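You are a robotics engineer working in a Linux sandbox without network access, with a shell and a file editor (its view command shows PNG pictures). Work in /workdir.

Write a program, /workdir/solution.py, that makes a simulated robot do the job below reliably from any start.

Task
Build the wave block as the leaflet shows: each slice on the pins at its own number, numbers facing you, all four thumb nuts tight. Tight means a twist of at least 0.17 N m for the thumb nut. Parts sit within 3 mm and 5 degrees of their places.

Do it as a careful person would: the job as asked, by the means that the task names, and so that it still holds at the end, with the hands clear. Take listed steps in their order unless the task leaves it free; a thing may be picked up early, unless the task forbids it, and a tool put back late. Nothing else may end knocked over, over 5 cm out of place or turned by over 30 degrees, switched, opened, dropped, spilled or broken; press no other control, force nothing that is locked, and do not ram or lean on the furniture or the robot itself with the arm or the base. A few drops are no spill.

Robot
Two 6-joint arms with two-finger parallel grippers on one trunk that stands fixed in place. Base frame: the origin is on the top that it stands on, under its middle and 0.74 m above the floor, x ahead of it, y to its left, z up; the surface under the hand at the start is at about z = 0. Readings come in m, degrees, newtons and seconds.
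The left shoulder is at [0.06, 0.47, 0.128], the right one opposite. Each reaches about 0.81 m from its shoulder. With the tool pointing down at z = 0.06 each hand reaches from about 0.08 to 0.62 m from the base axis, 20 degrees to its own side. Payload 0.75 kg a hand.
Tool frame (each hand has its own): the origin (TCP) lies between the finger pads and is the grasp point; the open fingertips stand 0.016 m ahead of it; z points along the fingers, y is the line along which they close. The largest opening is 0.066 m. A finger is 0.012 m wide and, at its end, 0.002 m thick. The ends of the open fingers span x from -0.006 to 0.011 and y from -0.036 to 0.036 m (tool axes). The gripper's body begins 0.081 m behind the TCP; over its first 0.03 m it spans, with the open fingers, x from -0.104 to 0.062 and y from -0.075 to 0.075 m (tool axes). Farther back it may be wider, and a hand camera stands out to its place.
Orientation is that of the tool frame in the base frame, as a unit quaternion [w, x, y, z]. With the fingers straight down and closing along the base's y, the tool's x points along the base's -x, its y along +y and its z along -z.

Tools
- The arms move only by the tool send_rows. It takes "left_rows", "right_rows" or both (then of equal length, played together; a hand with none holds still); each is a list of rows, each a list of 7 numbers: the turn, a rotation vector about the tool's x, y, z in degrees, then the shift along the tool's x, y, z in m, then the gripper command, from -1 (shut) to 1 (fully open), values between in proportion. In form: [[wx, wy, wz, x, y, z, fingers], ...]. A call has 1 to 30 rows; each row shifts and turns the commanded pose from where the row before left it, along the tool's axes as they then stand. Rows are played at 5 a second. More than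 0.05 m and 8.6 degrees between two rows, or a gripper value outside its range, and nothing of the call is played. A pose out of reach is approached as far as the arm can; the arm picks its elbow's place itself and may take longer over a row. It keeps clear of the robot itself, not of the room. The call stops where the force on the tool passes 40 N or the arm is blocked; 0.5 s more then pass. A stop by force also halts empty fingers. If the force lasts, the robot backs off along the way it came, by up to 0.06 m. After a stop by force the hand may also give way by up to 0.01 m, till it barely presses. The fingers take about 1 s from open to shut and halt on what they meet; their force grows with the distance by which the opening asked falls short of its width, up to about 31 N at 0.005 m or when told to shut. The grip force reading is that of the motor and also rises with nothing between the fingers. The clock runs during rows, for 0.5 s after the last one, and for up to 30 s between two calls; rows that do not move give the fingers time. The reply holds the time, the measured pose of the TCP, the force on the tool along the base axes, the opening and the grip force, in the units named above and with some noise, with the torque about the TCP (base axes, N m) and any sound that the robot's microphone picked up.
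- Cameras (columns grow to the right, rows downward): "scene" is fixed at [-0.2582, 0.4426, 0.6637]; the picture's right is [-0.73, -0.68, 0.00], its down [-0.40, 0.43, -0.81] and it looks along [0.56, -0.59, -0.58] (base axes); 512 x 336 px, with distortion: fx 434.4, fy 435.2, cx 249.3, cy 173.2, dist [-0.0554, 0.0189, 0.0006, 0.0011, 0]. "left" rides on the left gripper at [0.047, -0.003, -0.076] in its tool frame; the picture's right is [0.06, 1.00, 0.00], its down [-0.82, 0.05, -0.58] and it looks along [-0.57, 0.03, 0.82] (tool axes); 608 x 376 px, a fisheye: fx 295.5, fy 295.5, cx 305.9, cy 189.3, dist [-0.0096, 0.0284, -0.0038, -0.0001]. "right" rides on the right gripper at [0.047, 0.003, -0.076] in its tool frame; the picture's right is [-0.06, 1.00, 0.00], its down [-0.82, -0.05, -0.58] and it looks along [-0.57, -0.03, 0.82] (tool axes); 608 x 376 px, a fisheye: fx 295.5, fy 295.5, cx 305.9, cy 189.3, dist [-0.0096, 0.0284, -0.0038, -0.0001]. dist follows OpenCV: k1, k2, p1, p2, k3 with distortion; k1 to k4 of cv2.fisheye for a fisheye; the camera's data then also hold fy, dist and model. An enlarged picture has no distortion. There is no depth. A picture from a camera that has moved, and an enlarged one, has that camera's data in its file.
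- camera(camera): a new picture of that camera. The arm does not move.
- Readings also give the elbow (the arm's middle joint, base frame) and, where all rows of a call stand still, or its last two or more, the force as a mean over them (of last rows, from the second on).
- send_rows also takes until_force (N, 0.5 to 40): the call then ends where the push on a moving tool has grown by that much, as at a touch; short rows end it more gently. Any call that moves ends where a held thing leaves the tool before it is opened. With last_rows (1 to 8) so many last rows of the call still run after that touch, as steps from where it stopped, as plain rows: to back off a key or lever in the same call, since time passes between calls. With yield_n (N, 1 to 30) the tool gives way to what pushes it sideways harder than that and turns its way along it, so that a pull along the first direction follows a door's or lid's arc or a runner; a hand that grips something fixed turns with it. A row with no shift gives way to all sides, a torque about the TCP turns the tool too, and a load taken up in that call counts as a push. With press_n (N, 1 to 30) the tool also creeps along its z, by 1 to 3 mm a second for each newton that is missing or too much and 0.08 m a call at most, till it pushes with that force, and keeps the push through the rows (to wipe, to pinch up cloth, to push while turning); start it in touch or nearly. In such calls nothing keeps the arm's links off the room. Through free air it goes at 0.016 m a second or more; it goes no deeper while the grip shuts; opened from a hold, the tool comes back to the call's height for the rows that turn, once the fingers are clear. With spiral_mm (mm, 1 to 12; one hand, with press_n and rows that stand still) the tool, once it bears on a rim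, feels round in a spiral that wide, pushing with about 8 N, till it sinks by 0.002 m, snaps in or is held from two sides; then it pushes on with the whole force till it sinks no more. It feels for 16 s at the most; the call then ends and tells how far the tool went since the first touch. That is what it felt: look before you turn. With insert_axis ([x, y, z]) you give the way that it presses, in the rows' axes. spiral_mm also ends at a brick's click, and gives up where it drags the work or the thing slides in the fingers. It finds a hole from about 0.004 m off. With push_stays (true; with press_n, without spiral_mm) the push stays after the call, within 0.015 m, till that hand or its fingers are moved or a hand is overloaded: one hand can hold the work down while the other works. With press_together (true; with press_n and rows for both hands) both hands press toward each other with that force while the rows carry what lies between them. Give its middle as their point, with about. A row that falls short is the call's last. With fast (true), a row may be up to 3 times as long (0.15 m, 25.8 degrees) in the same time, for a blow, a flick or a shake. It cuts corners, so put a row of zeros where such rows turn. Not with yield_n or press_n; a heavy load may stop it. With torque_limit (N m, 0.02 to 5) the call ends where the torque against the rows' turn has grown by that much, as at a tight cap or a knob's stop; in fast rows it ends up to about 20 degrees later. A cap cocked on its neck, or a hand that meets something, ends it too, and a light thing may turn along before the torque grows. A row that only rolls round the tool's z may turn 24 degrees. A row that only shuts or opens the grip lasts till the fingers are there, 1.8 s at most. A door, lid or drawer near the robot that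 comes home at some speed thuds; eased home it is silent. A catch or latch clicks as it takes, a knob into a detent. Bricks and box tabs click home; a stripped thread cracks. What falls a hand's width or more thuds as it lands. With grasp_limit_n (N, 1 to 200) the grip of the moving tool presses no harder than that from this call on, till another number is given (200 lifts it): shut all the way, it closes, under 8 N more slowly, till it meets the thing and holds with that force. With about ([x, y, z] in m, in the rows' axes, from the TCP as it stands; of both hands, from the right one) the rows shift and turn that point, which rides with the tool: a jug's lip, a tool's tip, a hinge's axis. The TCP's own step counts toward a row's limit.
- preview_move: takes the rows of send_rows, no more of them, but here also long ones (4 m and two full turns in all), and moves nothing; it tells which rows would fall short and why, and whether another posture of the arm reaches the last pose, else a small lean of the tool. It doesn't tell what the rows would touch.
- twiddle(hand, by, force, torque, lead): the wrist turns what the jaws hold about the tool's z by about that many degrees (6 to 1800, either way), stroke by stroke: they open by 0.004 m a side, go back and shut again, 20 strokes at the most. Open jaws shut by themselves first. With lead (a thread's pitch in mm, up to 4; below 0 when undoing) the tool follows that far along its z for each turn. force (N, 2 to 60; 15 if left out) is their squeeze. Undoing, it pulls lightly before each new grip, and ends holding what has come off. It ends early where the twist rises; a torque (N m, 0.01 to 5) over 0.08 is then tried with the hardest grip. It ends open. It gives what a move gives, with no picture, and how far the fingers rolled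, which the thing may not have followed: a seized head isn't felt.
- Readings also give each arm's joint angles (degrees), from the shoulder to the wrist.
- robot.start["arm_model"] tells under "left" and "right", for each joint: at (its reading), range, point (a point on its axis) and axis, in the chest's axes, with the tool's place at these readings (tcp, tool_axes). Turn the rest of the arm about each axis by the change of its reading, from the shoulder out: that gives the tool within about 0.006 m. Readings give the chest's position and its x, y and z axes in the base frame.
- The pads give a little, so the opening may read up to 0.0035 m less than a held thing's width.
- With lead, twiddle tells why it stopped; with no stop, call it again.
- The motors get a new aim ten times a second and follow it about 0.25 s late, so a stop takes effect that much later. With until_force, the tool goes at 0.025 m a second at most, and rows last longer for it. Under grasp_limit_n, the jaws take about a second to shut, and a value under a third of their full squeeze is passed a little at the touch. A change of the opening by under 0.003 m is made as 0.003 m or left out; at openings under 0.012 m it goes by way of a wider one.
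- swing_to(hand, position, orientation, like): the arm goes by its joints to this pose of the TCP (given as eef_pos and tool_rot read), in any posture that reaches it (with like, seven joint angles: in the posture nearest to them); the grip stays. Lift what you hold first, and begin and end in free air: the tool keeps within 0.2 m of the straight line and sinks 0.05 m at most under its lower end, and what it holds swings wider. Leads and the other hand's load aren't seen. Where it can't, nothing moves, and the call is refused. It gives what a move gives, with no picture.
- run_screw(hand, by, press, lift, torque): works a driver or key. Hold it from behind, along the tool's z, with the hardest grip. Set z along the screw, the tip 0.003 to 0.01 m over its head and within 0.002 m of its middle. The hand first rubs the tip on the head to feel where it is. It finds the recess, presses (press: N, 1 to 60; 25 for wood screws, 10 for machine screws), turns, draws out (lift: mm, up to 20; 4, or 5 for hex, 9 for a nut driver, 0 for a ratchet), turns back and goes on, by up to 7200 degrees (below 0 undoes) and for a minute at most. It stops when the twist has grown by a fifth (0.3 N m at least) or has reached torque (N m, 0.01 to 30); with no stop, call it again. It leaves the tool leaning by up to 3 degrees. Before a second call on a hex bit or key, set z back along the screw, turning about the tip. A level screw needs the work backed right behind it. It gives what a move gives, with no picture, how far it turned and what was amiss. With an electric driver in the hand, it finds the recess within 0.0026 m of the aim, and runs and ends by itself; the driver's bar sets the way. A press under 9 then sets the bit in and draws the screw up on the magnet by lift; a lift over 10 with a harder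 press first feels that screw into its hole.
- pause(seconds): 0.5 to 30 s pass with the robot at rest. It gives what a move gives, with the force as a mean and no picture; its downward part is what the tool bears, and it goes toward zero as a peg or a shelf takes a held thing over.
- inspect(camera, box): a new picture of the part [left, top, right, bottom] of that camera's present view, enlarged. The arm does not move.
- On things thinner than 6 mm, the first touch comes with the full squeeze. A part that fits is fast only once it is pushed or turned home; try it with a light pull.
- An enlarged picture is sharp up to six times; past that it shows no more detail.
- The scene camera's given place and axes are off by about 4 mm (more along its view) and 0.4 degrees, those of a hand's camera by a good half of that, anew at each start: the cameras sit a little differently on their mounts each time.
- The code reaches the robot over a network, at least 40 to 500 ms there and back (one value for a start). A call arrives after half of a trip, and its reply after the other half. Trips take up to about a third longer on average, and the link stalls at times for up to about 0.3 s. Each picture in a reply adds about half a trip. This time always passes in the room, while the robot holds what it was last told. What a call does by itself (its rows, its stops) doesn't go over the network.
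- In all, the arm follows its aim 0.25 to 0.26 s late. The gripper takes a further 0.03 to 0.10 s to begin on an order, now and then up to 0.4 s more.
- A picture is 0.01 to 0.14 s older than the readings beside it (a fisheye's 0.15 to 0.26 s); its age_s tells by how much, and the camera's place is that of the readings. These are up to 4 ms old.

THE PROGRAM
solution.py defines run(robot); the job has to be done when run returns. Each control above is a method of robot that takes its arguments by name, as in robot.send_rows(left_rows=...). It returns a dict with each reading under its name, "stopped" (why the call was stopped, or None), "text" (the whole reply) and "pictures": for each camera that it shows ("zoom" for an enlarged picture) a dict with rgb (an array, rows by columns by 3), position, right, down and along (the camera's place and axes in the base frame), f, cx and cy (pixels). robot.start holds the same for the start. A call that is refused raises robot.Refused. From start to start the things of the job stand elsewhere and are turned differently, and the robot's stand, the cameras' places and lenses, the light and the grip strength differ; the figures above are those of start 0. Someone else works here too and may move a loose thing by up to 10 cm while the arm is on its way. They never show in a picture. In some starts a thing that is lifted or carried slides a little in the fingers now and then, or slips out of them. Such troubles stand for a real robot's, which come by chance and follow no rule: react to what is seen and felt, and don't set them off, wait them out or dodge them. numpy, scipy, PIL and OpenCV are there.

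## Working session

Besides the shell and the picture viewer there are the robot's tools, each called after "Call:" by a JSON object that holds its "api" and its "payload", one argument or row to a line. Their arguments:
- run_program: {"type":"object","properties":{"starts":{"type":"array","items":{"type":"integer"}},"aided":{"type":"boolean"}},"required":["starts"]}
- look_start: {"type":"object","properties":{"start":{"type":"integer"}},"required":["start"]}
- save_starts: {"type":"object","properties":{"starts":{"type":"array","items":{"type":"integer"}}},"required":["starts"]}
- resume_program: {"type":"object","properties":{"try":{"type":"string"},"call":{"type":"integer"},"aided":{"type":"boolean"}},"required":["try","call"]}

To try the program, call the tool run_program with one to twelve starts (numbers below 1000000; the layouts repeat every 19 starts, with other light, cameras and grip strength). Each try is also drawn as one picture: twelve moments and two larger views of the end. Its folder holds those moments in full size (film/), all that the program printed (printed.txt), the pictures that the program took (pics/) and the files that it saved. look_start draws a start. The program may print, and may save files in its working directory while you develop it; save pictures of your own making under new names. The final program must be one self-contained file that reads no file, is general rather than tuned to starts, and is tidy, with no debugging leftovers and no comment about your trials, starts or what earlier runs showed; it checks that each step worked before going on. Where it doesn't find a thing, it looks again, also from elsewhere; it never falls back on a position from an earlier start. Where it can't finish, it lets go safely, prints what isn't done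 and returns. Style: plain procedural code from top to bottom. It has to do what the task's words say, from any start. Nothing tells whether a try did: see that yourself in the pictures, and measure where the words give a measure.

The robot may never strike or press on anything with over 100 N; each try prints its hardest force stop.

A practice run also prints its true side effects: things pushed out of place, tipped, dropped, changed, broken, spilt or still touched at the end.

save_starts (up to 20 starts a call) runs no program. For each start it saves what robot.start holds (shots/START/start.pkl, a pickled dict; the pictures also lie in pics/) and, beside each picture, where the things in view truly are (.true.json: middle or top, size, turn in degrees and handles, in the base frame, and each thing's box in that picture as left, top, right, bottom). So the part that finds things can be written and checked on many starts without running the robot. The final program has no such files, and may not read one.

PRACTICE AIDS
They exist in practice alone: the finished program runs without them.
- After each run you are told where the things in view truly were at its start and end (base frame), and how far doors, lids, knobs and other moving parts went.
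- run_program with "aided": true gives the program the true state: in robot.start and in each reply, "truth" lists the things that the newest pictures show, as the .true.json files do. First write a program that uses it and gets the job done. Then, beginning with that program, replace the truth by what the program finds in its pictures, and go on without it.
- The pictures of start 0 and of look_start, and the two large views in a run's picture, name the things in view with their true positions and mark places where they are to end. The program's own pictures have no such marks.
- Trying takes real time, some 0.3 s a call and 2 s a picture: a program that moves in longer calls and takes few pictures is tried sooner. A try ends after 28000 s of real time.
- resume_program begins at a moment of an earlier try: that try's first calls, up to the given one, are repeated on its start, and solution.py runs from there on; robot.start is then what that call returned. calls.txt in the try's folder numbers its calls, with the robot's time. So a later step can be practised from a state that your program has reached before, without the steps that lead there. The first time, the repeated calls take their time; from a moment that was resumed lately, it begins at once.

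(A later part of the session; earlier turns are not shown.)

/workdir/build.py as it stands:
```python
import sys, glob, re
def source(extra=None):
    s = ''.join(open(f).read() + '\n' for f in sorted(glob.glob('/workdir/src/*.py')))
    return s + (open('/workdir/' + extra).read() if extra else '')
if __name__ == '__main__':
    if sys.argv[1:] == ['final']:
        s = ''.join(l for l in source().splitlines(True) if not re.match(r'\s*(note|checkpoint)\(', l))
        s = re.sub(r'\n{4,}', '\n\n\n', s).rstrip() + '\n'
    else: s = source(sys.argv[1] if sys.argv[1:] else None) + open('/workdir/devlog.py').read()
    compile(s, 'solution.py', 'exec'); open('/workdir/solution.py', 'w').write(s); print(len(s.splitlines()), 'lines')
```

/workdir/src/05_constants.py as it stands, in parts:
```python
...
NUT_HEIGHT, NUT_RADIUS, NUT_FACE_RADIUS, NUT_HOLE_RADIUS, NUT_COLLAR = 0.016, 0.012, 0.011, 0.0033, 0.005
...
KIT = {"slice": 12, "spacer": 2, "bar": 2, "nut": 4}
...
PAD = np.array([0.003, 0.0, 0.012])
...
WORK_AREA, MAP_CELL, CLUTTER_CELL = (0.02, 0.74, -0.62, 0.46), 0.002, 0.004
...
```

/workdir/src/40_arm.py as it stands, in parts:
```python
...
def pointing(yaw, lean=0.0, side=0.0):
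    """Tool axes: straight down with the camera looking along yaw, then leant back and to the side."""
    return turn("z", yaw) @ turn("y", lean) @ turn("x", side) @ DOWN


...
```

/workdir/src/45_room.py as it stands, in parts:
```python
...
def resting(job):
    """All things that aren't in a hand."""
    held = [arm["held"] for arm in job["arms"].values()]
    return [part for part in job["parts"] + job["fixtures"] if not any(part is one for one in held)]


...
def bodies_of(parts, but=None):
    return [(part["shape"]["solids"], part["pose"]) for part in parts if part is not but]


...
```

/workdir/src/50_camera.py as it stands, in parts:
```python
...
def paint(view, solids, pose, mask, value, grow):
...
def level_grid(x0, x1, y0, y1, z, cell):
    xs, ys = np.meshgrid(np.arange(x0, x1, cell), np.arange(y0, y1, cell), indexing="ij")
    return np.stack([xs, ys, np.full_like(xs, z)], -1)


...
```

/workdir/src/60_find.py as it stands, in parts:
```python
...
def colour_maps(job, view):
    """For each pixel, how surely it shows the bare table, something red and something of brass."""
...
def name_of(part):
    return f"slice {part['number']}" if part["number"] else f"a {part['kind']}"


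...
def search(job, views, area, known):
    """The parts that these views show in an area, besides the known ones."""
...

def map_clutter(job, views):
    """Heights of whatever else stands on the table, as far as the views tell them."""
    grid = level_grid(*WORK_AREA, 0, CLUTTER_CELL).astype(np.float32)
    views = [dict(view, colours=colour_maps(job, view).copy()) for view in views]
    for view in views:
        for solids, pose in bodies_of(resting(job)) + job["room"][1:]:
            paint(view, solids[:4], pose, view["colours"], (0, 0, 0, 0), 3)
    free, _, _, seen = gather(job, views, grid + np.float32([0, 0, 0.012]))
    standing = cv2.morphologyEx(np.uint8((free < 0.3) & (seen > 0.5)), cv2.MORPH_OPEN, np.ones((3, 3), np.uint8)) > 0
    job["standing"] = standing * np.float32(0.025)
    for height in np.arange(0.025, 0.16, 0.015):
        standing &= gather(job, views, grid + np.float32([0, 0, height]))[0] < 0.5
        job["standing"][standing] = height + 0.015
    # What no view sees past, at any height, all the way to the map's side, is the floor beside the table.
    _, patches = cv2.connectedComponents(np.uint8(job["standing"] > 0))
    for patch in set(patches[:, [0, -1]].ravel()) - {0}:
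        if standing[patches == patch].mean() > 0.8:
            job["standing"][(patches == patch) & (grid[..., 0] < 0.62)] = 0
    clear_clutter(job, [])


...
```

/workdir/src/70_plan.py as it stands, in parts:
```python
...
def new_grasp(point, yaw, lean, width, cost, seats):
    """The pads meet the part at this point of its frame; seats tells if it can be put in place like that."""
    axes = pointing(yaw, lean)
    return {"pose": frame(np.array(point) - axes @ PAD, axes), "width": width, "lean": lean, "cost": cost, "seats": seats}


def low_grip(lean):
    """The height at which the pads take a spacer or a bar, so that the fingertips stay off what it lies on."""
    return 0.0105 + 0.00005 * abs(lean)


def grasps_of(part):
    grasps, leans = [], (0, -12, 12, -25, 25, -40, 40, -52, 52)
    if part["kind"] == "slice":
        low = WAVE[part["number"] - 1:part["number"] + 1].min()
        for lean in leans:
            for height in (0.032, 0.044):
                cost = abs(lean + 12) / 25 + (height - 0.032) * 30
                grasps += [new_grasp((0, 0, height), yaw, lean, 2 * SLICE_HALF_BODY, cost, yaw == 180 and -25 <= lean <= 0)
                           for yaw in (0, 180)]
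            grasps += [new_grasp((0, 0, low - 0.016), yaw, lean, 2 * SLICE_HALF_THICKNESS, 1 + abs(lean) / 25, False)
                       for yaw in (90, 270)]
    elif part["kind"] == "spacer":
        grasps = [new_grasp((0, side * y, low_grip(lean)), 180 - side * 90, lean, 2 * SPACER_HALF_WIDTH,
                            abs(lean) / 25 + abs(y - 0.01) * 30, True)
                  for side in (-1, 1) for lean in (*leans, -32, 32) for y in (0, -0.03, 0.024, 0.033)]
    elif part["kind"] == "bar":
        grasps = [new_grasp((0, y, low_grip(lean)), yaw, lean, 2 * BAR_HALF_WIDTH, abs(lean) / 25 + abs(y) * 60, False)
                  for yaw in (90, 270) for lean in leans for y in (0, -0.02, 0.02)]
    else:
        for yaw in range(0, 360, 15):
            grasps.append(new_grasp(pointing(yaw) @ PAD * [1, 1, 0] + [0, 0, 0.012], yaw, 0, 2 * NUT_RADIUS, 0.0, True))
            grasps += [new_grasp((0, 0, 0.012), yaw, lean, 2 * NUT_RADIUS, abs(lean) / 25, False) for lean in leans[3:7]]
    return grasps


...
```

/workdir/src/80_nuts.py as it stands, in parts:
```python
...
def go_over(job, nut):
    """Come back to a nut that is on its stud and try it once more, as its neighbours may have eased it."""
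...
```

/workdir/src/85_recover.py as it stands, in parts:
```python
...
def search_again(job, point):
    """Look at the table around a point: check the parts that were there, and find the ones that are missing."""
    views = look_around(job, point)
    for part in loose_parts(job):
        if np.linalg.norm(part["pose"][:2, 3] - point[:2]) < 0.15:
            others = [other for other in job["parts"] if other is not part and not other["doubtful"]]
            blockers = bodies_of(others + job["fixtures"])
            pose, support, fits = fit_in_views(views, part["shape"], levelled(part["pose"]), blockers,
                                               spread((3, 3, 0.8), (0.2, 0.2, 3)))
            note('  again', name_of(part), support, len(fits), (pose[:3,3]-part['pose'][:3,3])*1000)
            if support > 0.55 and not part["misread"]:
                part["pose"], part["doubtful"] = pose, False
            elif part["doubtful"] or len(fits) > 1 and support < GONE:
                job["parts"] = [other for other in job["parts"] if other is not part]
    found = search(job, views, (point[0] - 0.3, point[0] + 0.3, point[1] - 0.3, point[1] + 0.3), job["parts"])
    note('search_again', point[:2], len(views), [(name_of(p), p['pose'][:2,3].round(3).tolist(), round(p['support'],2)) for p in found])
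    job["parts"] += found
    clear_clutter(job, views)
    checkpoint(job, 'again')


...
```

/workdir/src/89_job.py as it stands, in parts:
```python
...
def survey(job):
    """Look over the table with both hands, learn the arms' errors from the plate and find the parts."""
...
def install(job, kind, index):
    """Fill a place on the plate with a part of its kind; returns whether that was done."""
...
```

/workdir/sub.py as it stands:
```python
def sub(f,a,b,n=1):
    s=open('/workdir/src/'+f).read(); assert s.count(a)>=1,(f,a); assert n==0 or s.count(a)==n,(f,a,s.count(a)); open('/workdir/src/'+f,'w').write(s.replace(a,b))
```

View /workdir/v/m.png

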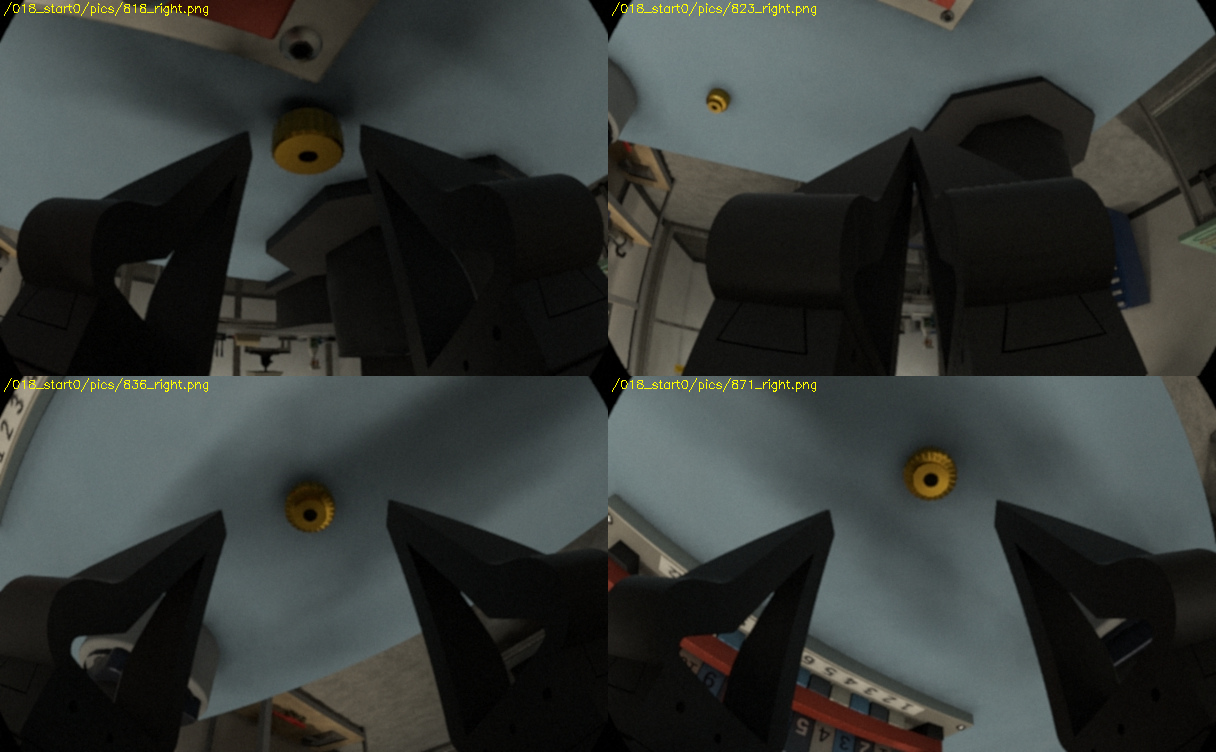

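```bash
cd /workdir; for d in runs/010_*; do echo "== $d $(grep -c gripped $d/notes.txt) grips"; grep -n "left the tool\|LOST\|FAILED" $d/notes.txt | cut -c1-150; python3 - $d <<'E'
import re,sys
for l in open(sys.argv[1]+'/notes.txt'):
    m=re.search(r'hold \[([^\]]*)\] ([\d.]+)',l)
    if m:
        v=[float(x) for x in m.group(1).split()]
        if max(map(abs,v[:3]))>2.5 or max(map(abs,v[3:]))>2.5 or float(m.group(2))<0.45: print('   ',l.strip()[:120])
E
done
```

```text
== runs/010_start0 20 grips
    [67]   hold [ 1.3   0.39 -3.34 -0.04 -3.79 -0.05] 0.43 130
    [109]   hold [-0.34  0.44 -4.28  0.42 -0.07 -0.19] 0.67 129
    [207]   hold [ 1.22  0.27 -5.97  0.13 -1.8  -0.02] 0.76 128
    [341]   hold [ 2.27  0.16 -3.5  -0.09 -3.63  0.04] 0.41 114
    [419]   hold [ 0.46  2.29  6.59 -1.21 -0.01  0.11] 0.64 120
    [427]   hold [ 0.34 -0.13  2.63 -3.24 -0.01  0.29] 0.45 120
    [428]   hold [-0.34 -0.69  4.99  0.98 -0.03  0.17] 0.70 72
    [453]   hold [ 0.2  -0.66  5.11 -0.15  0.14  0.1 ] 0.84 70
== runs/010_start11 14 grips
    [194]   hold [-0.29 -0.16  2.59 -0.11  1.34 -0.13] 0.67 108
== runs/010_start18 2 grips
33:[81] FAILED while holding [(0.0429, array([0.308949  , 0.23437   , 0.04391799])), (0.0499, array([ 0.31920115, -0.46997652,  0.2711082 ]))]
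== runs/010_start2 2 grips
33:[84] FAILED while holding [(0.0428, array([ 0.27288678, -0.06088507,  0.1274096 ])), (0.0498, array([ 0.31747084, -0.47008406,  0.27123007]))]
== runs/010_start4 20 grips
366:[415] FAILED while holding [(0.0139, array([0.46308739, 0.07385716, 0.02117497])), (0.0139, array([ 0.45695573, -0.22158447,  0.01997731]))]
    [272]   hold [-0.53 -0.07  3.34  0.14  0.91 -0.1 ] 0.81 106
    [309]   hold [ 0.63 -0.23  0.07 -0.24  1.23 -0.  ] 0.26 117
    [326]   hold [-0.4  -0.41 -1.96 -0.47 -3.05 -0.01] 0.64 128
    [382]   hold [ 0.37 -0.64  3.59 -2.44  0.    0.12] 0.50 122
== runs/010_start5 2 grips
== runs/010_start6 9 grips
== runs/010_start9 2 grips
34:[87] FAILED while holding [(0.0429, array([ 0.27428156, -0.06009279,  0.12815859])), (0.0499, array([ 0.31693741, -0.47225185,  0.26668708]))]
```

```bash
cd /workdir; python3 - <<'E'
from sub import sub
sub('70_plan.py','''            grasps.append(new_grasp(pointing(yaw) @ PAD * [1, 1, 0] + [0, 0, 0.012], yaw, 0, 2 * NUT_RADIUS, 0.0, True))
            grasps += [new_grasp((0, 0, 0.012), yaw, lean, 2 * NUT_RADIUS, abs(lean) / 25, False) for lean in leans[3:7]]
''','''            grasps.append(new_grasp(pointing(yaw) @ PAD * [1, 1, 0] + [0, 0, 0.009], yaw, 0, 2 * NUT_RADIUS, 0.0, True))
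            grasps += [new_grasp((0, 0, low_grip(lean) - 0.0012), yaw, lean, 2 * NUT_RADIUS, abs(lean) / 25, False)
                       for lean in leans[3:7]]
''')
sub('60_find.py','''def map_clutter(job, views):
    """Heights of whatever else stands on the table, as far as the views tell them."""
    grid = level_grid(*WORK_AREA, 0, CLUTTER_CELL).astype(np.float32)
    views = [dict(view, colours=colour_maps(job, view).copy()) for view in views]
    for view in views:
        for solids, pose in bodies_of(resting(job)) + job["room"][1:]:
            paint(view, solids[:4], pose, view["colours"], (0, 0, 0, 0), 3)
''','''def masked(job, views, bodies):
    """The views with these bodies struck out of them."""
    views = [dict(view, colours=colour_maps(job, view).copy(), clear=view["clear"].copy()) for view in views]
    for view in views:
        for solids, pose in bodies:
            paint(view, solids[:4], pose, view["clear"], 0, 3)
        view["colours"][view["clear"] == 0] = 0
    return views


def map_clutter(job, views):
    """Heights of whatever else stands on the table, as far as the views tell them."""
    grid = level_grid(*WORK_AREA, 0, CLUTTER_CELL).astype(np.float32)
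    views = masked(job, views, bodies_of(resting(job)) + job["room"][1:])
''')
sub('85_recover.py','''    found = search(job, views, (point''','''    found = search(job, masked(job, views, bodies_of(job["parts"])), (point''')
E
cat > x9.py <<'E'
_find_missing=find_missing
def find_missing(job, kinds):
    if len(kinds)>1: _find_missing(job,kinds)
def build(job):
    steps = [(kind, index) for kind, count in KIT.items() for index in range(count)]
    survey(job)
    find_missing(job, KIT)
    left=[s for s in steps if not install(job,*s)]
    nuts = [part for part in job["parts"] if part["kind"] == "nut" and part["place"] is not None]
    for nut in nuts:
        go_over(job, nut)
    return ([f"{kind} {index + 1} is not on" for kind, index in left]
            + ["a nut is not tight" for nut in nuts if not nut["tight"]]
            + [f"{name_of(part)} was not seen seated" for part in job["parts"] if part["place"] is not None and part["doubtful"]])
E
python3 build.py x9.py; python3 t40.py runs/006_start{0,8}/job.pkl | cut -c1-150
```

```text
2253 lines
== runs/006_start0/job.pkl
  nut 0 [0.09 0.01] table left lean 40 lookout [19.51 33.26 45.96] route [0, 1, 6] [-74.  19. 119. -65.  31. -79.] 1.0
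  nut 0 [0.2  0.14] seat left lean 0 lookout [-0.  0. 40.] route [0, 1, 3] [-67.  13. 116.   4.  52.   4.] 1.1
  nut 1 [ 0.18 -0.46] table right lean 40 lookout [ 18.62   5.03 112.98] route [0, 2, 7] [ 12.   6. 141.  -3.  73.  -2.] 2.3
  nut 1 [ 0.26 -0.4 ] seat right lean 0 lookout [ 0.  0. 40.] route [0, 1, 2] [ 20. -11. 146.  -0.  44.   4.] 2.4
  nut 2 [0.34 0.  ] seat right lean 0 lookout [ 0. -0. 40.] route [0, 1, 2] [60. 46. 58. -0. 75. -1.] 0.1
  nut 3 [ 0.13 -0.34] table right lean -25 lookout [10.93  6.43 67.19] route [3, 1, 5] [  50.   -5.  144.    8.   63. -166.] 0.9
  nut 3 [ 0.34 -0.08] seat right lean 0 lookout [ 0.  0. 40.] route [0, 1, 2] [55. 32. 83. -0. 64. -5.] 1.1
== runs/006_start8/job.pkl
  nut 0 [0.18 0.13] seat left lean 0 lookout [ 0.    0.01 40.  ] route [0, 1, 2] [-71.  13. 116.   3.  51.   3.] 0.1
  nut 1 [ 0.18 -0.47] table right lean 40 lookout [ 19.29   0.06 102.98] route [3, 3, 6] [  2.   6. 141.  -2.  71.   3.] 2.4
  nut 1 [ 0.36 -0.12] seat right lean 0 lookout [-0. -0. 40.] route [0, 1, 2] [50. 29. 89. -2. 59. 37.] 2.6
  nut 2 [0.18 0.05] seat left lean 0 lookout [-0.01 -0.   40.  ] route [0, 1, 2] [-75.  26.  95.   3.  59. -29.] 0.1
  nut 3 [ 0.17 -0.4 ] table right lean 25 lookout [ 10.96   6.36 107.19] route [0, 2, 6] [ 31.  -5. 145.  -2.  62.   3.] 1.4
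  nut 3 [ 0.14 -0.02] seat right lean 0 lookout [-0.  0. 40.] route [0, 1, 2] [81. 28. 90. -2. 59. 53.] 1.6
```

Call:
{"api": "run_program", "payload": {
  "starts": [96,97,98,102,103,105,107,108,109,110,111,112]
}}

```text
start 96: the program ran to its end; ended at 1594 s after 1000 calls; force stops 0; side effects: none; picture: runs/019_start96/film.png
truly, at the start (base frame, m): contour slice middle [0.442, -0.373, 0.036], turned -99.0 degrees; contour slice middle [0.291, 0.213, 0.039], turned -116.0 degrees; contour slice middle [0.56, -0.416, 0.039], turned -88.0 degrees; contour slice middle [0.444, 0.19, 0.038], turned -91.0 degrees; contour slice middle [0.341, -0.34, 0.035], turned 96.0 degrees; contour slice middle [0.3, 0.113, 0.031], turned -83.0 degrees; contour slice middle [0.622, 0.116, 0.028], turned 30.0 degrees; contour slice middle [0.305, -0.436, 0.029], turned -97.0 degrees; contour slice middle [0.413, 0.15, 0.033], turned -90.0 degrees; contour slice middle [0.259, -0.512, 0.038], turned -95.0 degrees; contour slice middle [0.44, 0.094, 0.043], turned -90.0 degrees; contour slice middle [0.227, -0.371, 0.046], turned -97.0 degrees; spacer block middle [0.47, 0.019, 0.008], turned -28.0 degrees; clamp bar middle [0.399, -0.136, 0.008], turned -90.0 degrees; spacer block middle [0.476, -0.217, 0.008], turned 8.0 degrees; clamp bar middle [0.347, -0.102, 0.008], turned -87.0 degrees
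truly, at the end (base frame, m): contour slice middle [0.275, -0.04, 0.05], turned -90.0 degrees; contour slice middle [0.275, -0.059, 0.053], turned -90.0 degrees; contour slice middle [0.275, -0.078, 0.053], turned -90.0 degrees; contour slice middle [0.275, -0.097, 0.052], turned -90.0 degrees; contour slice middle [0.275, -0.116, 0.049], turned -90.0 degrees; contour slice middle [0.275, -0.135, 0.045], turned -90.0 degrees; contour slice middle [0.275, -0.154, 0.042], turned -90.0 degrees; contour slice middle [0.275, -0.173, 0.043], turned -90.0 degrees; contour slice middle [0.275, -0.192, 0.047], turned -90.0 degrees; contour slice middle [0.275, -0.211, 0.052], turned -90.0 degrees; contour slice middle [0.275, -0.23, 0.057], turned -90.0 degrees; contour slice middle [0.275, -0.249, 0.06], turned -90.0 degrees; spacer block middle [0.275, 0.005, 0.021], turned -91.0 degrees; clamp bar middle [0.306, -0.145, 0.036], turned -90.0 degrees; spacer block middle [0.275, -0.295, 0.021], turned -90.0 degrees; clamp bar middle [0.244, -0.145, 0.036], turned -90.0 degrees
Not done: a bar was not seen seated.
calls 1000 real 1521 cpu 59

start 97: the program ran to its end; ended at 1336 s after 717 calls; force stops 5, the hardest at 56 N; side effects: none; picture: runs/019_start97/film.png
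truly, at the start (base frame, m): contour slice middle [0.327, -0.443, 0.036], turned -124.0 degrees; contour slice middle [0.262, 0.236, 0.039], turned -89.0 degrees; contour slice middle [0.466, -0.471, 0.039], turned -95.0 degrees; contour slice middle [0.507, 0.15, 0.038], turned -104.0 degrees; contour slice middle [0.446, -0.351, 0.035], turned -87.0 degrees; contour slice middle [0.227, 0.096, 0.031], turned -108.0 degrees; contour slice middle [0.381, 0.259, 0.028], turned -88.0 degrees; contour slice middle [0.428, -0.428, 0.029], turned -99.0 degrees; contour slice middle [0.254, 0.165, 0.033], turned -120.0 degrees; contour slice middle [0.25, -0.368, 0.038], turned -85.0 degrees; contour slice middle [0.464, 0.104, 0.043], turned -84.0 degrees; contour slice middle [0.35, -0.348, 0.046], turned -104.0 degrees; spacer block middle [0.471, 0.001, 0.008], turned 3.0 degrees; clamp bar middle [0.368, -0.13, 0.008], turned -89.0 degrees; spacer block middle [0.474, -0.258, 0.008], turned 0.0 degrees; clamp bar middle [0.415, -0.133, 0.008], turned -85.0 degrees
truly, at the end (base frame, m): contour slice middle [0.275, -0.04, 0.05], turned -90.0 degrees; contour slice middle [0.275, -0.06, 0.053], turned -90.0 degrees; contour slice middle [0.275, -0.079, 0.053], turned -90.0 degrees; contour slice middle [0.275, -0.097, 0.052], turned -90.0 degrees; contour slice middle [0.275, -0.116, 0.049], turned -90.0 degrees; contour slice middle [0.275, -0.135, 0.045], turned -90.0 degrees; contour slice middle [0.275, -0.154, 0.042], turned -90.0 degrees; contour slice middle [0.275, -0.173, 0.043], turned -90.0 degrees; contour slice middle [0.275, -0.192, 0.047], turned -90.0 degrees; contour slice middle [0.275, -0.211, 0.052], turned -90.0 degrees; contour slice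 middle [0.275, -0.23, 0.057], turned -90.0 degrees; contour slice middle [0.275, -0.249, 0.06], turned -90.0 degrees; spacer block middle [0.468, 0.024, 0.008], turned 1.0 degrees; clamp bar middle [0.244, -0.145, 0.037], turned -90.0 degrees; spacer block middle [0.275, 0.006, 0.021], turned -90.0 degrees; clamp bar middle [0.305, -0.145, 0.037], turned -90.0 degrees
Not done: spacer 2 is not on; nut 2 is not on; nut 3 is not on; nut 4 is not on; a bar was not seen seated.
calls 717 real 1231 cpu 120

start 98: the program ran to its end; ended at 1993 s after 1028 calls; force stops 2, the hardest at 40 N; side effects: none; picture: runs/019_start98/film.png
truly, at the start (base frame, m): contour slice middle [0.234, -0.349, 0.036], turned -108.0 degrees; contour slice middle [0.26, 0.197, 0.039], turned -100.0 degrees; contour slice middle [0.43, -0.48, 0.039], turned -110.0 degrees; contour slice middle [0.42, 0.154, 0.038], turned -93.0 degrees; contour slice middle [0.333, -0.448, 0.035], turned -77.0 degrees; contour slice middle [0.334, 0.061, 0.031], turned -84.0 degrees; contour slice middle [0.538, 0.162, 0.028], turned -121.0 degrees; contour slice middle [0.427, -0.409, 0.029], turned -119.0 degrees; contour slice middle [0.214, 0.093, 0.033], turned -69.0 degrees; contour slice middle [0.234, -0.512, 0.038], turned -87.0 degrees; contour slice middle [0.466, 0.082, 0.043], turned -54.0 degrees; contour slice middle [0.226, -0.424, 0.046], turned -116.0 degrees; spacer block middle [0.473, -0.061, 0.008], turned -14.0 degrees; clamp bar middle [0.353, -0.132, 0.008], turned -93.0 degrees; spacer block middle [0.466, -0.211, 0.008], turned 165.0 degrees; clamp bar middle [0.407, -0.134, 0.008], turned -86.0 degrees
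truly, at the end (base frame, m): contour slice middle [0.275, -0.04, 0.05], turned -90.0 degrees; contour slice middle [0.275, -0.06, 0.053], turned -90.0 degrees; contour slice middle [0.275, -0.078, 0.053], turned -90.0 degrees; contour slice middle [0.275, -0.097, 0.052], turned -90.0 degrees; contour slice middle [0.275, -0.116, 0.049], turned -90.0 degrees; contour slice middle [0.275, -0.135, 0.045], turned -90.0 degrees; contour slice middle [0.275, -0.154, 0.042], turned -90.0 degrees; contour slice middle [0.275, -0.173, 0.043], turned -90.0 degrees; contour slice middle [0.275, -0.192, 0.047], turned -90.0 degrees; contour slice middle [0.275, -0.211, 0.052], turned -90.0 degrees; contour slice middle [0.275, -0.231, 0.057], turned -90.0 degrees; contour slice middle [0.275, -0.249, 0.06], turned -90.0 degrees; spacer block middle [0.275, 0.006, 0.022], turned -90.0 degrees; clamp bar middle [0.166, 0.018, 0.008], turned -109.0 degrees; spacer block middle [0.276, -0.295, 0.021], turned -90.0 degrees; clamp bar middle [0.306, -0.144, 0.036], turned -90.0 degrees
Not done: bar 1 is not on.
calls 1028 real 1620 cpu 115

start 102: the program ran to its end; ended at 1273 s after 775 calls; force stops 0; side effects: none; picture: runs/019_start102/film.png
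truly, at the start (base frame, m): contour slice middle [0.318, -0.493, 0.036], turned -102.0 degrees; contour slice middle [0.206, 0.164, 0.039], turned -91.0 degrees; contour slice middle [0.423, -0.536, 0.039], turned -76.0 degrees; contour slice middle [0.505, 0.093, 0.038], turned -92.0 degrees; contour slice middle [0.428, -0.379, 0.035], turned 95.0 degrees; contour slice middle [0.319, 0.04, 0.031], turned -120.0 degrees; contour slice middle [0.369, 0.129, 0.028], turned -123.0 degrees; contour slice middle [0.503, -0.474, 0.029], turned 82.0 degrees; contour slice middle [0.212, 0.019, 0.033], turned -93.0 degrees; contour slice middle [0.258, -0.552, 0.038], turned -98.0 degrees; contour slice middle [0.466, 0.027, 0.043], turned -76.0 degrees; contour slice middle [0.324, -0.44, 0.046], turned -97.0 degrees; spacer block middle [0.471, -0.078, 0.008], turned 12.0 degrees; clamp bar middle [0.358, -0.167, 0.008], turned -87.0 degrees; spacer block middle [0.467, -0.194, 0.008], turned 8.0 degrees; clamp bar middle [0.4, -0.159, 0.008], turned -89.0 degrees
truly, at the end (base frame, m): contour slice middle [0.275, -0.09, 0.05], turned -90.0 degrees; contour slice middle [0.275, -0.109, 0.053], turned -90.0 degrees; contour slice middle [0.275, -0.128, 0.053], turned -90.0 degrees; contour slice middle [0.275, -0.147, 0.052], turned -90.0 degrees; contour slice middle [0.275, -0.166, 0.049], turned -90.0 degrees; contour slice middle [0.275, -0.185, 0.045], turned -90.0 degrees; contour slice middle [0.275, -0.204, 0.042], turned -90.0 degrees; contour slice middle [0.275, -0.223, 0.043], turned -90.0 degrees; contour slice middle [0.275, -0.242, 0.047], turned -90.0 degrees; contour slice middle [0.275, -0.261, 0.052], turned -90.0 degrees; contour slice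 middle [0.275, -0.28, 0.057], turned -90.0 degrees; contour slice middle [0.275, -0.299, 0.06], turned -90.0 degrees; spacer block middle [0.276, -0.046, 0.021], turned 90.0 degrees; clamp bar middle [0.245, -0.196, 0.037], turned -90.0 degrees; spacer block middle [0.275, -0.345, 0.021], turned -90.0 degrees; clamp bar middle [0.306, -0.195, 0.036], turned -90.0 degrees
Not done: nut 4 is not on.
calls 775 real 1210 cpu 57

start 103: the program ran to its end; ended at 1544 s after 972 calls; force stops 1, the hardest at 40 N; side effects: none; picture: runs/019_start103/film.png
truly, at the start (base frame, m): contour slice middle [0.259, -0.437, 0.036], turned -115.0 degrees; contour slice middle [0.275, 0.193, 0.039], turned -68.0 degrees; contour slice middle [0.539, -0.463, 0.039], turned -116.0 degrees; contour slice middle [0.449, 0.128, 0.038], turned -73.0 degrees; contour slice middle [0.48, -0.392, 0.035], turned -90.0 degrees; contour slice middle [0.311, 0.078, 0.031], turned -73.0 degrees; contour slice middle [0.473, 0.213, 0.028], turned 16.0 degrees; contour slice middle [0.408, -0.434, 0.029], turned -92.0 degrees; contour slice middle [0.256, 0.133, 0.033], turned -90.0 degrees; contour slice middle [0.357, -0.48, 0.038], turned -73.0 degrees; contour slice middle [0.459, 0.017, 0.043], turned -67.0 degrees; contour slice middle [0.277, -0.375, 0.046], turned -89.0 degrees; spacer block middle [0.427, -0.108, 0.008], turned -8.0 degrees; clamp bar middle [0.382, -0.12, 0.008], turned -89.0 degrees; spacer block middle [0.383, -0.338, 0.008], turned 120.0 degrees; clamp bar middle [0.143, -0.153, 0.008], turned -74.0 degrees
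truly, at the end (base frame, m): contour slice middle [0.275, -0.04, 0.05], turned -90.0 degrees; contour slice middle [0.275, -0.06, 0.053], turned -90.0 degrees; contour slice middle [0.275, -0.078, 0.053], turned -90.0 degrees; contour slice middle [0.275, -0.097, 0.052], turned -90.0 degrees; contour slice middle [0.275, -0.116, 0.049], turned -90.0 degrees; contour slice middle [0.275, -0.135, 0.045], turned -90.0 degrees; contour slice middle [0.275, -0.154, 0.042], turned -90.0 degrees; contour slice middle [0.275, -0.173, 0.043], turned -90.0 degrees; contour slice middle [0.275, -0.192, 0.047], turned -90.0 degrees; contour slice middle [0.275, -0.211, 0.052], turned -90.0 degrees; contour slice middle [0.275, -0.23, 0.057], turned -90.0 degrees; contour slice middle [0.275, -0.249, 0.06], turned -90.0 degrees; spacer block middle [0.274, 0.005, 0.021], turned -89.0 degrees; clamp bar middle [0.306, -0.145, 0.036], turned -90.0 degrees; spacer block middle [0.276, -0.295, 0.021], turned 90.0 degrees; clamp bar middle [0.245, -0.146, 0.036], turned -90.0 degrees
The wave block is built and its four nuts are tight.
calls 972 real 1456 cpu 68

start 105: the program ran to its end; ended at 1522 s after 947 calls; force stops 1, the hardest at 40 N; side effects: none; picture: runs/019_start105/film.png
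truly, at the start (base frame, m): contour slice middle [0.226, -0.366, 0.036], turned -106.0 degrees; contour slice middle [0.456, 0.101, 0.039], turned -95.0 degrees; contour slice middle [0.544, -0.464, 0.039], turned -124.0 degrees; contour slice middle [0.313, 0.217, 0.038], turned -66.0 degrees; contour slice middle [0.454, -0.369, 0.035], turned -85.0 degrees; contour slice middle [0.341, 0.077, 0.031], turned 138.0 degrees; contour slice middle [0.477, 0.217, 0.028], turned 144.0 degrees; contour slice middle [0.44, -0.439, 0.029], turned -91.0 degrees; contour slice middle [0.305, 0.157, 0.033], turned -88.0 degrees; contour slice middle [0.357, -0.509, 0.038], turned -73.0 degrees; contour slice middle [0.429, 0.054, 0.043], turned -101.0 degrees; contour slice middle [0.34, -0.389, 0.046], turned -78.0 degrees; spacer block middle [0.485, -0.09, 0.008], turned -3.0 degrees; clamp bar middle [0.351, -0.176, 0.008], turned -94.0 degrees; spacer block middle [0.461, -0.296, 0.008], turned 179.0 degrees; clamp bar middle [0.417, -0.173, 0.008], turned -92.0 degrees
truly, at the end (base frame, m): contour slice middle [0.275, -0.041, 0.05], turned -90.0 degrees; contour slice middle [0.275, -0.059, 0.053], turned -90.0 degrees; contour slice middle [0.275, -0.078, 0.053], turned -90.0 degrees; contour slice middle [0.275, -0.097, 0.052], turned -90.0 degrees; contour slice middle [0.275, -0.116, 0.049], turned -90.0 degrees; contour slice middle [0.275, -0.135, 0.045], turned -90.0 degrees; contour slice middle [0.275, -0.154, 0.042], turned -90.0 degrees; contour slice middle [0.275, -0.173, 0.043], turned -90.0 degrees; contour slice middle [0.275, -0.192, 0.047], turned -90.0 degrees; contour slice middle [0.275, -0.211, 0.052], turned -90.0 degrees; contour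 slice middle [0.275, -0.23, 0.057], turned -90.0 degrees; contour slice middle [0.275, -0.249, 0.06], turned -90.0 degrees; spacer block middle [0.274, 0.006, 0.021], turned -90.0 degrees; clamp bar middle [0.168, -0.022, 0.008], turned -111.0 degrees; spacer block middle [0.276, -0.295, 0.022], turned 90.0 degrees; clamp bar middle [0.306, -0.145, 0.036], turned -90.0 degrees
Not done: bar 1 is not on; a nut was not seen seated; a nut was not seen seated.
calls 947 real 1368 cpu 79

start 107: the program ran to its end; ended at 1596 s after 1000 calls; force stops 0; side effects: none; picture: runs/019_start107/film.png
truly, at the start (base frame, m): contour slice middle [0.335, -0.439, 0.036], turned -87.0 degrees; contour slice middle [0.318, 0.224, 0.039], turned -53.0 degrees; contour slice middle [0.452, -0.505, 0.039], turned -81.0 degrees; contour slice middle [0.499, 0.138, 0.038], turned -105.0 degrees; contour slice middle [0.438, -0.423, 0.035], turned -100.0 degrees; contour slice middle [0.251, 0.089, 0.031], turned -106.0 degrees; contour slice middle [0.421, 0.247, 0.028], turned -102.0 degrees; contour slice middle [0.519, -0.424, 0.029], turned 171.0 degrees; contour slice middle [0.214, 0.184, 0.033], turned -100.0 degrees; contour slice middle [0.335, -0.496, 0.038], turned -63.0 degrees; contour slice middle [0.47, 0.041, 0.043], turned -102.0 degrees; contour slice middle [0.333, -0.375, 0.046], turned -93.0 degrees; spacer block middle [0.474, -0.072, 0.008], turned -147.0 degrees; clamp bar middle [0.355, -0.184, 0.008], turned -93.0 degrees; spacer block middle [0.48, -0.259, 0.008], turned -21.0 degrees; clamp bar middle [0.402, -0.123, 0.008], turned -92.0 degrees
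truly, at the end (base frame, m): contour slice middle [0.275, -0.04, 0.05], turned -90.0 degrees; contour slice middle [0.275, -0.059, 0.053], turned -90.0 degrees; contour slice middle [0.275, -0.078, 0.053], turned -90.0 degrees; contour slice middle [0.275, -0.098, 0.052], turned -90.0 degrees; contour slice middle [0.275, -0.116, 0.049], turned -90.0 degrees; contour slice middle [0.275, -0.135, 0.045], turned -90.0 degrees; contour slice middle [0.275, -0.154, 0.042], turned -90.0 degrees; contour slice middle [0.275, -0.173, 0.043], turned -90.0 degrees; contour slice middle [0.275, -0.193, 0.047], turned -90.0 degrees; contour slice middle [0.275, -0.211, 0.052], turned -90.0 degrees; contour slice middle [0.275, -0.23, 0.057], turned -90.0 degrees; contour slice middle [0.275, -0.249, 0.06], turned -90.0 degrees; spacer block middle [0.276, 0.005, 0.021], turned -90.0 degrees; clamp bar middle [0.244, -0.144, 0.036], turned -90.0 degrees; spacer block middle [0.276, -0.295, 0.021], turned 90.0 degrees; clamp bar middle [0.306, -0.144, 0.036], turned -90.0 degrees
The wave block is built and its four nuts are tight.
calls 1000 real 1490 cpu 52

start 108: the program ran to its end; ended at 3401 s after 1598 calls; force stops 14, the hardest at 48 N; side effects: none; picture: runs/019_start108/film.png
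truly, at the start (base frame, m): contour slice middle [0.323, -0.431, 0.036], turned -89.0 degrees; contour slice middle [0.206, 0.229, 0.039], turned -83.0 degrees; contour slice middle [0.448, -0.508, 0.039], turned -105.0 degrees; contour slice middle [0.435, 0.128, 0.038], turned -91.0 degrees; contour slice middle [0.426, -0.378, 0.035], turned -71.0 degrees; contour slice middle [0.305, 0.098, 0.031], turned -103.0 degrees; contour slice middle [0.387, 0.219, 0.028], turned 107.0 degrees; contour slice middle [0.49, -0.444, 0.029], turned -90.0 degrees; contour slice middle [0.313, 0.157, 0.033], turned -62.0 degrees; contour slice middle [0.311, -0.489, 0.038], turned -121.0 degrees; contour slice middle [0.421, 0.031, 0.043], turned -87.0 degrees; contour slice middle [0.312, -0.391, 0.046], turned -90.0 degrees; spacer block middle [0.422, -0.088, 0.008], turned -5.0 degrees; clamp bar middle [0.373, -0.158, 0.008], turned -92.0 degrees; spacer block middle [0.454, -0.277, 0.008], turned -21.0 degrees; clamp bar middle [0.507, 0.08, 0.008], turned 90.0 degrees
truly, at the end (base frame, m): contour slice middle [0.275, -0.04, 0.05], turned -90.0 degrees; contour slice middle [0.275, -0.059, 0.053], turned -90.0 degrees; contour slice middle [0.275, -0.078, 0.053], turned -90.0 degrees; contour slice middle [0.275, -0.097, 0.052], turned -90.0 degrees; contour slice middle [0.275, -0.116, 0.049], turned -90.0 degrees; contour slice middle [0.275, -0.135, 0.045], turned -90.0 degrees; contour slice middle [0.275, -0.154, 0.042], turned -90.0 degrees; contour slice middle [0.275, -0.173, 0.043], turned -90.0 degrees; contour slice middle [0.275, -0.192, 0.047], turned -90.0 degrees; contour slice middle [0.275, -0.211, 0.052], turned -90.0 degrees; contour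 slice middle [0.275, -0.23, 0.057], turned -90.0 degrees; contour slice middle [0.275, -0.249, 0.06], turned -90.0 degrees; spacer block middle [0.276, 0.006, 0.022], turned -90.0 degrees; clamp bar middle [0.245, -0.146, 0.036], turned -90.0 degrees; spacer block middle [0.276, -0.295, 0.021], turned 90.0 degrees; clamp bar middle [0.306, -0.129, 0.049], turned 90.0 degrees
Not done: bar 2 is not on; nut 3 is not on.
calls 1598 real 2783 cpu 73

start 109: the program ran to its end; ended at 1775 s after 1075 calls; force stops 2, the hardest at 40 N; side effects: none; picture: runs/019_start109/film.png
truly, at the start (base frame, m): contour slice middle [0.382, -0.418, 0.036], turned 90.0 degrees; contour slice middle [0.322, 0.241, 0.039], turned -112.0 degrees; contour slice middle [0.481, -0.508, 0.039], turned -92.0 degrees; contour slice middle [0.466, 0.133, 0.038], turned -115.0 degrees; contour slice middle [0.435, -0.38, 0.035], turned -93.0 degrees; contour slice middle [0.254, 0.053, 0.031], turned -88.0 degrees; contour slice middle [0.486, 0.203, 0.028], turned 61.0 degrees; contour slice middle [0.589, -0.448, 0.029], turned 168.0 degrees; contour slice middle [0.363, 0.169, 0.033], turned -67.0 degrees; contour slice middle [0.385, -0.49, 0.038], turned -88.0 degrees; contour slice middle [0.459, 0.05, 0.043], turned -101.0 degrees; contour slice middle [0.429, -0.341, 0.046], turned -94.0 degrees; spacer block middle [0.468, -0.068, 0.008], turned -21.0 degrees; clamp bar middle [0.35, -0.149, 0.008], turned -87.0 degrees; spacer block middle [0.47, -0.178, 0.008], turned -39.0 degrees; clamp bar middle [0.409, -0.146, 0.008], turned -88.0 degrees
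truly, at the end (base frame, m): contour slice middle [0.275, -0.04, 0.05], turned -90.0 degrees; contour slice middle [0.275, -0.059, 0.053], turned -90.0 degrees; contour slice middle [0.275, -0.079, 0.053], turned -90.0 degrees; contour slice middle [0.275, -0.097, 0.052], turned -90.0 degrees; contour slice middle [0.275, -0.117, 0.049], turned -90.0 degrees; contour slice middle [0.275, -0.135, 0.045], turned -90.0 degrees; contour slice middle [0.275, -0.154, 0.042], turned -90.0 degrees; contour slice middle [0.275, -0.173, 0.043], turned -90.0 degrees; contour slice middle [0.275, -0.193, 0.047], turned -90.0 degrees; contour slice middle [0.275, -0.211, 0.052], turned -90.0 degrees; contour slice middle [0.275, -0.23, 0.057], turned -90.0 degrees; contour slice middle [0.275, -0.249, 0.06], turned -90.0 degrees; spacer block middle [0.275, 0.005, 0.022], turned -90.0 degrees; clamp bar middle [0.142, 0.078, 0.008], turned -90.0 degrees; spacer block middle [0.275, -0.294, 0.021], turned -90.0 degrees; clamp bar middle [0.305, -0.145, 0.036], turned -90.0 degrees
Not done: bar 1 is not on; slice 2 was not seen seated.
calls 1075 real 1538 cpu 116

start 110: the program ran to its end; ended at 1561 s after 925 calls; force stops 0; side effects: none; picture: runs/019_start110/film.png
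truly, at the start (base frame, m): contour slice middle [0.256, -0.415, 0.036], turned -86.0 degrees; contour slice middle [0.289, 0.228, 0.039], turned -60.0 degrees; contour slice middle [0.462, -0.5, 0.039], turned -92.0 degrees; contour slice middle [0.466, 0.12, 0.038], turned -78.0 degrees; contour slice middle [0.373, -0.427, 0.035], turned 103.0 degrees; contour slice middle [0.159, -0.006, 0.031], turned -128.0 degrees; contour slice middle [0.571, 0.176, 0.028], turned 129.0 degrees; contour slice middle [0.488, -0.43, 0.029], turned -20.0 degrees; contour slice middle [0.196, 0.072, 0.033], turned -91.0 degrees; contour slice middle [0.239, -0.495, 0.038], turned -116.0 degrees; contour slice middle [0.472, 0.057, 0.043], turned -78.0 degrees; contour slice middle [0.278, -0.359, 0.046], turned -118.0 degrees; spacer block middle [0.481, -0.096, 0.008], turned -162.0 degrees; clamp bar middle [0.367, -0.119, 0.008], turned -88.0 degrees; spacer block middle [0.48, -0.266, 0.008], turned 10.0 degrees; clamp bar middle [0.42, -0.143, 0.008], turned -85.0 degrees
truly, at the end (base frame, m): contour slice middle [0.275, -0.04, 0.05], turned -90.0 degrees; contour slice middle [0.275, -0.059, 0.053], turned -90.0 degrees; contour slice middle [0.275, -0.079, 0.053], turned -90.0 degrees; contour slice middle [0.275, -0.098, 0.052], turned -90.0 degrees; contour slice middle [0.275, -0.116, 0.049], turned -90.0 degrees; contour slice middle [0.275, -0.135, 0.045], turned -90.0 degrees; contour slice middle [0.275, -0.154, 0.042], turned -90.0 degrees; contour slice middle [0.275, -0.174, 0.043], turned -90.0 degrees; contour slice middle [0.275, -0.192, 0.047], turned -90.0 degrees; contour slice middle [0.275, -0.211, 0.052], turned -90.0 degrees; contour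 slice middle [0.275, -0.23, 0.057], turned -90.0 degrees; contour slice middle [0.275, -0.249, 0.06], turned -90.0 degrees; spacer block middle [0.274, 0.005, 0.021], turned -90.0 degrees; clamp bar middle [0.245, -0.146, 0.036], turned -90.0 degrees; spacer block middle [0.275, -0.295, 0.021], turned -90.0 degrees; clamp bar middle [0.306, -0.146, 0.036], turned -90.0 degrees
The wave block is built and its four nuts are tight.
calls 925 real 1493 cpu 51

start 111: the program ran to its end; ended at 2377 s after 1226 calls; force stops 2, the hardest at 40 N; side effects: none; picture: runs/019_start111/film.png
truly, at the start (base frame, m): contour slice middle [0.309, -0.461, 0.036], turned -93.0 degrees; contour slice middle [0.224, 0.204, 0.039], turned -85.0 degrees; contour slice middle [0.42, -0.472, 0.039], turned -96.0 degrees; contour slice middle [0.433, 0.154, 0.038], turned -97.0 degrees; contour slice middle [0.403, -0.364, 0.035], turned -93.0 degrees; contour slice middle [0.313, 0.104, 0.031], turned -120.0 degrees; contour slice middle [0.553, 0.209, 0.028], turned 161.0 degrees; contour slice middle [0.514, -0.383, 0.029], turned -153.0 degrees; contour slice middle [0.332, 0.175, 0.033], turned -108.0 degrees; contour slice middle [0.303, -0.515, 0.038], turned -96.0 degrees; contour slice middle [0.437, 0.074, 0.043], turned -90.0 degrees; contour slice middle [0.28, -0.379, 0.046], turned -91.0 degrees; spacer block middle [0.472, -0.08, 0.008], turned -176.0 degrees; clamp bar middle [0.348, -0.173, 0.008], turned -95.0 degrees; spacer block middle [0.473, -0.26, 0.008], turned 19.0 degrees; clamp bar middle [0.414, -0.157, 0.008], turned -87.0 degrees
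truly, at the end (base frame, m): contour slice middle [0.275, -0.04, 0.05], turned -90.0 degrees; contour slice middle [0.275, -0.059, 0.053], turned -90.0 degrees; contour slice middle [0.275, -0.078, 0.053], turned -90.0 degrees; contour slice middle [0.275, -0.097, 0.052], turned -90.0 degrees; contour slice middle [0.275, -0.116, 0.049], turned -90.0 degrees; contour slice middle [0.275, -0.135, 0.045], turned -90.0 degrees; contour slice middle [0.275, -0.154, 0.042], turned -90.0 degrees; contour slice middle [0.275, -0.173, 0.043], turned -90.0 degrees; contour slice middle [0.275, -0.193, 0.047], turned -90.0 degrees; contour slice middle [0.275, -0.211, 0.052], turned -90.0 degrees; contour slice middle [0.275, -0.23, 0.057], turned -90.0 degrees; contour slice middle [0.275, -0.249, 0.06], turned -90.0 degrees; spacer block middle [0.276, 0.005, 0.021], turned 90.0 degrees; clamp bar middle [0.245, -0.145, 0.036], turned -90.0 degrees; spacer block middle [0.275, -0.295, 0.022], turned -90.0 degrees; clamp bar middle [0.412, -0.113, 0.008], turned -70.0 degrees
Not done: bar 2 is not on.
calls 1226 real 1879 cpu 137

start 112: the program ran to its end; ended at 1789 s after 915 calls; force stops 0; side effects: none; picture: runs/019_start112/film.png
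truly, at the start (base frame, m): contour slice middle [0.325, -0.448, 0.036], turned -100.0 degrees; contour slice middle [0.339, 0.2, 0.039], turned -78.0 degrees; contour slice middle [0.44, -0.385, 0.039], turned -89.0 degrees; contour slice middle [0.471, 0.123, 0.038], turned -81.0 degrees; contour slice middle [0.462, -0.348, 0.035], turned -94.0 degrees; contour slice middle [0.3, 0.065, 0.031], turned 114.0 degrees; contour slice middle [0.547, 0.228, 0.028], turned 132.0 degrees; contour slice middle [0.459, -0.468, 0.029], turned -87.0 degrees; contour slice middle [0.346, 0.126, 0.033], turned -104.0 degrees; contour slice middle [0.355, -0.516, 0.038], turned -80.0 degrees; contour slice middle [0.422, 0.065, 0.043], turned -107.0 degrees; contour slice middle [0.302, -0.381, 0.046], turned -105.0 degrees; spacer block middle [0.475, -0.056, 0.008], turned 22.0 degrees; clamp bar middle [0.359, -0.182, 0.008], turned -93.0 degrees; spacer block middle [0.491, -0.26, 0.008], turned 10.0 degrees; clamp bar middle [0.42, -0.148, 0.008], turned -92.0 degrees
truly, at the end (base frame, m): contour slice middle [0.275, -0.041, 0.05], turned -90.0 degrees; contour slice middle [0.275, -0.059, 0.053], turned -90.0 degrees; contour slice middle [0.275, -0.078, 0.053], turned -90.0 degrees; contour slice middle [0.275, -0.097, 0.052], turned -90.0 degrees; contour slice middle [0.275, -0.116, 0.049], turned -90.0 degrees; contour slice middle [0.275, -0.135, 0.045], turned -90.0 degrees; contour slice middle [0.275, -0.154, 0.042], turned -90.0 degrees; contour slice middle [0.275, -0.173, 0.043], turned -90.0 degrees; contour slice middle [0.275, -0.192, 0.047], turned -91.0 degrees; contour slice middle [0.275, -0.211, 0.052], turned -90.0 degrees; contour slice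 middle [0.275, -0.23, 0.057], turned -90.0 degrees; contour slice middle [0.275, -0.249, 0.06], turned -90.0 degrees; spacer block middle [0.275, 0.004, 0.021], turned 90.0 degrees; clamp bar middle [0.245, -0.145, 0.036], turned -90.0 degrees; spacer block middle [0.275, -0.295, 0.021], turned -90.0 degrees; clamp bar middle [0.305, -0.144, 0.036], turned -90.0 degrees
Not done: a spacer was not seen seated.
calls 915 real 1587 cpu 64
```

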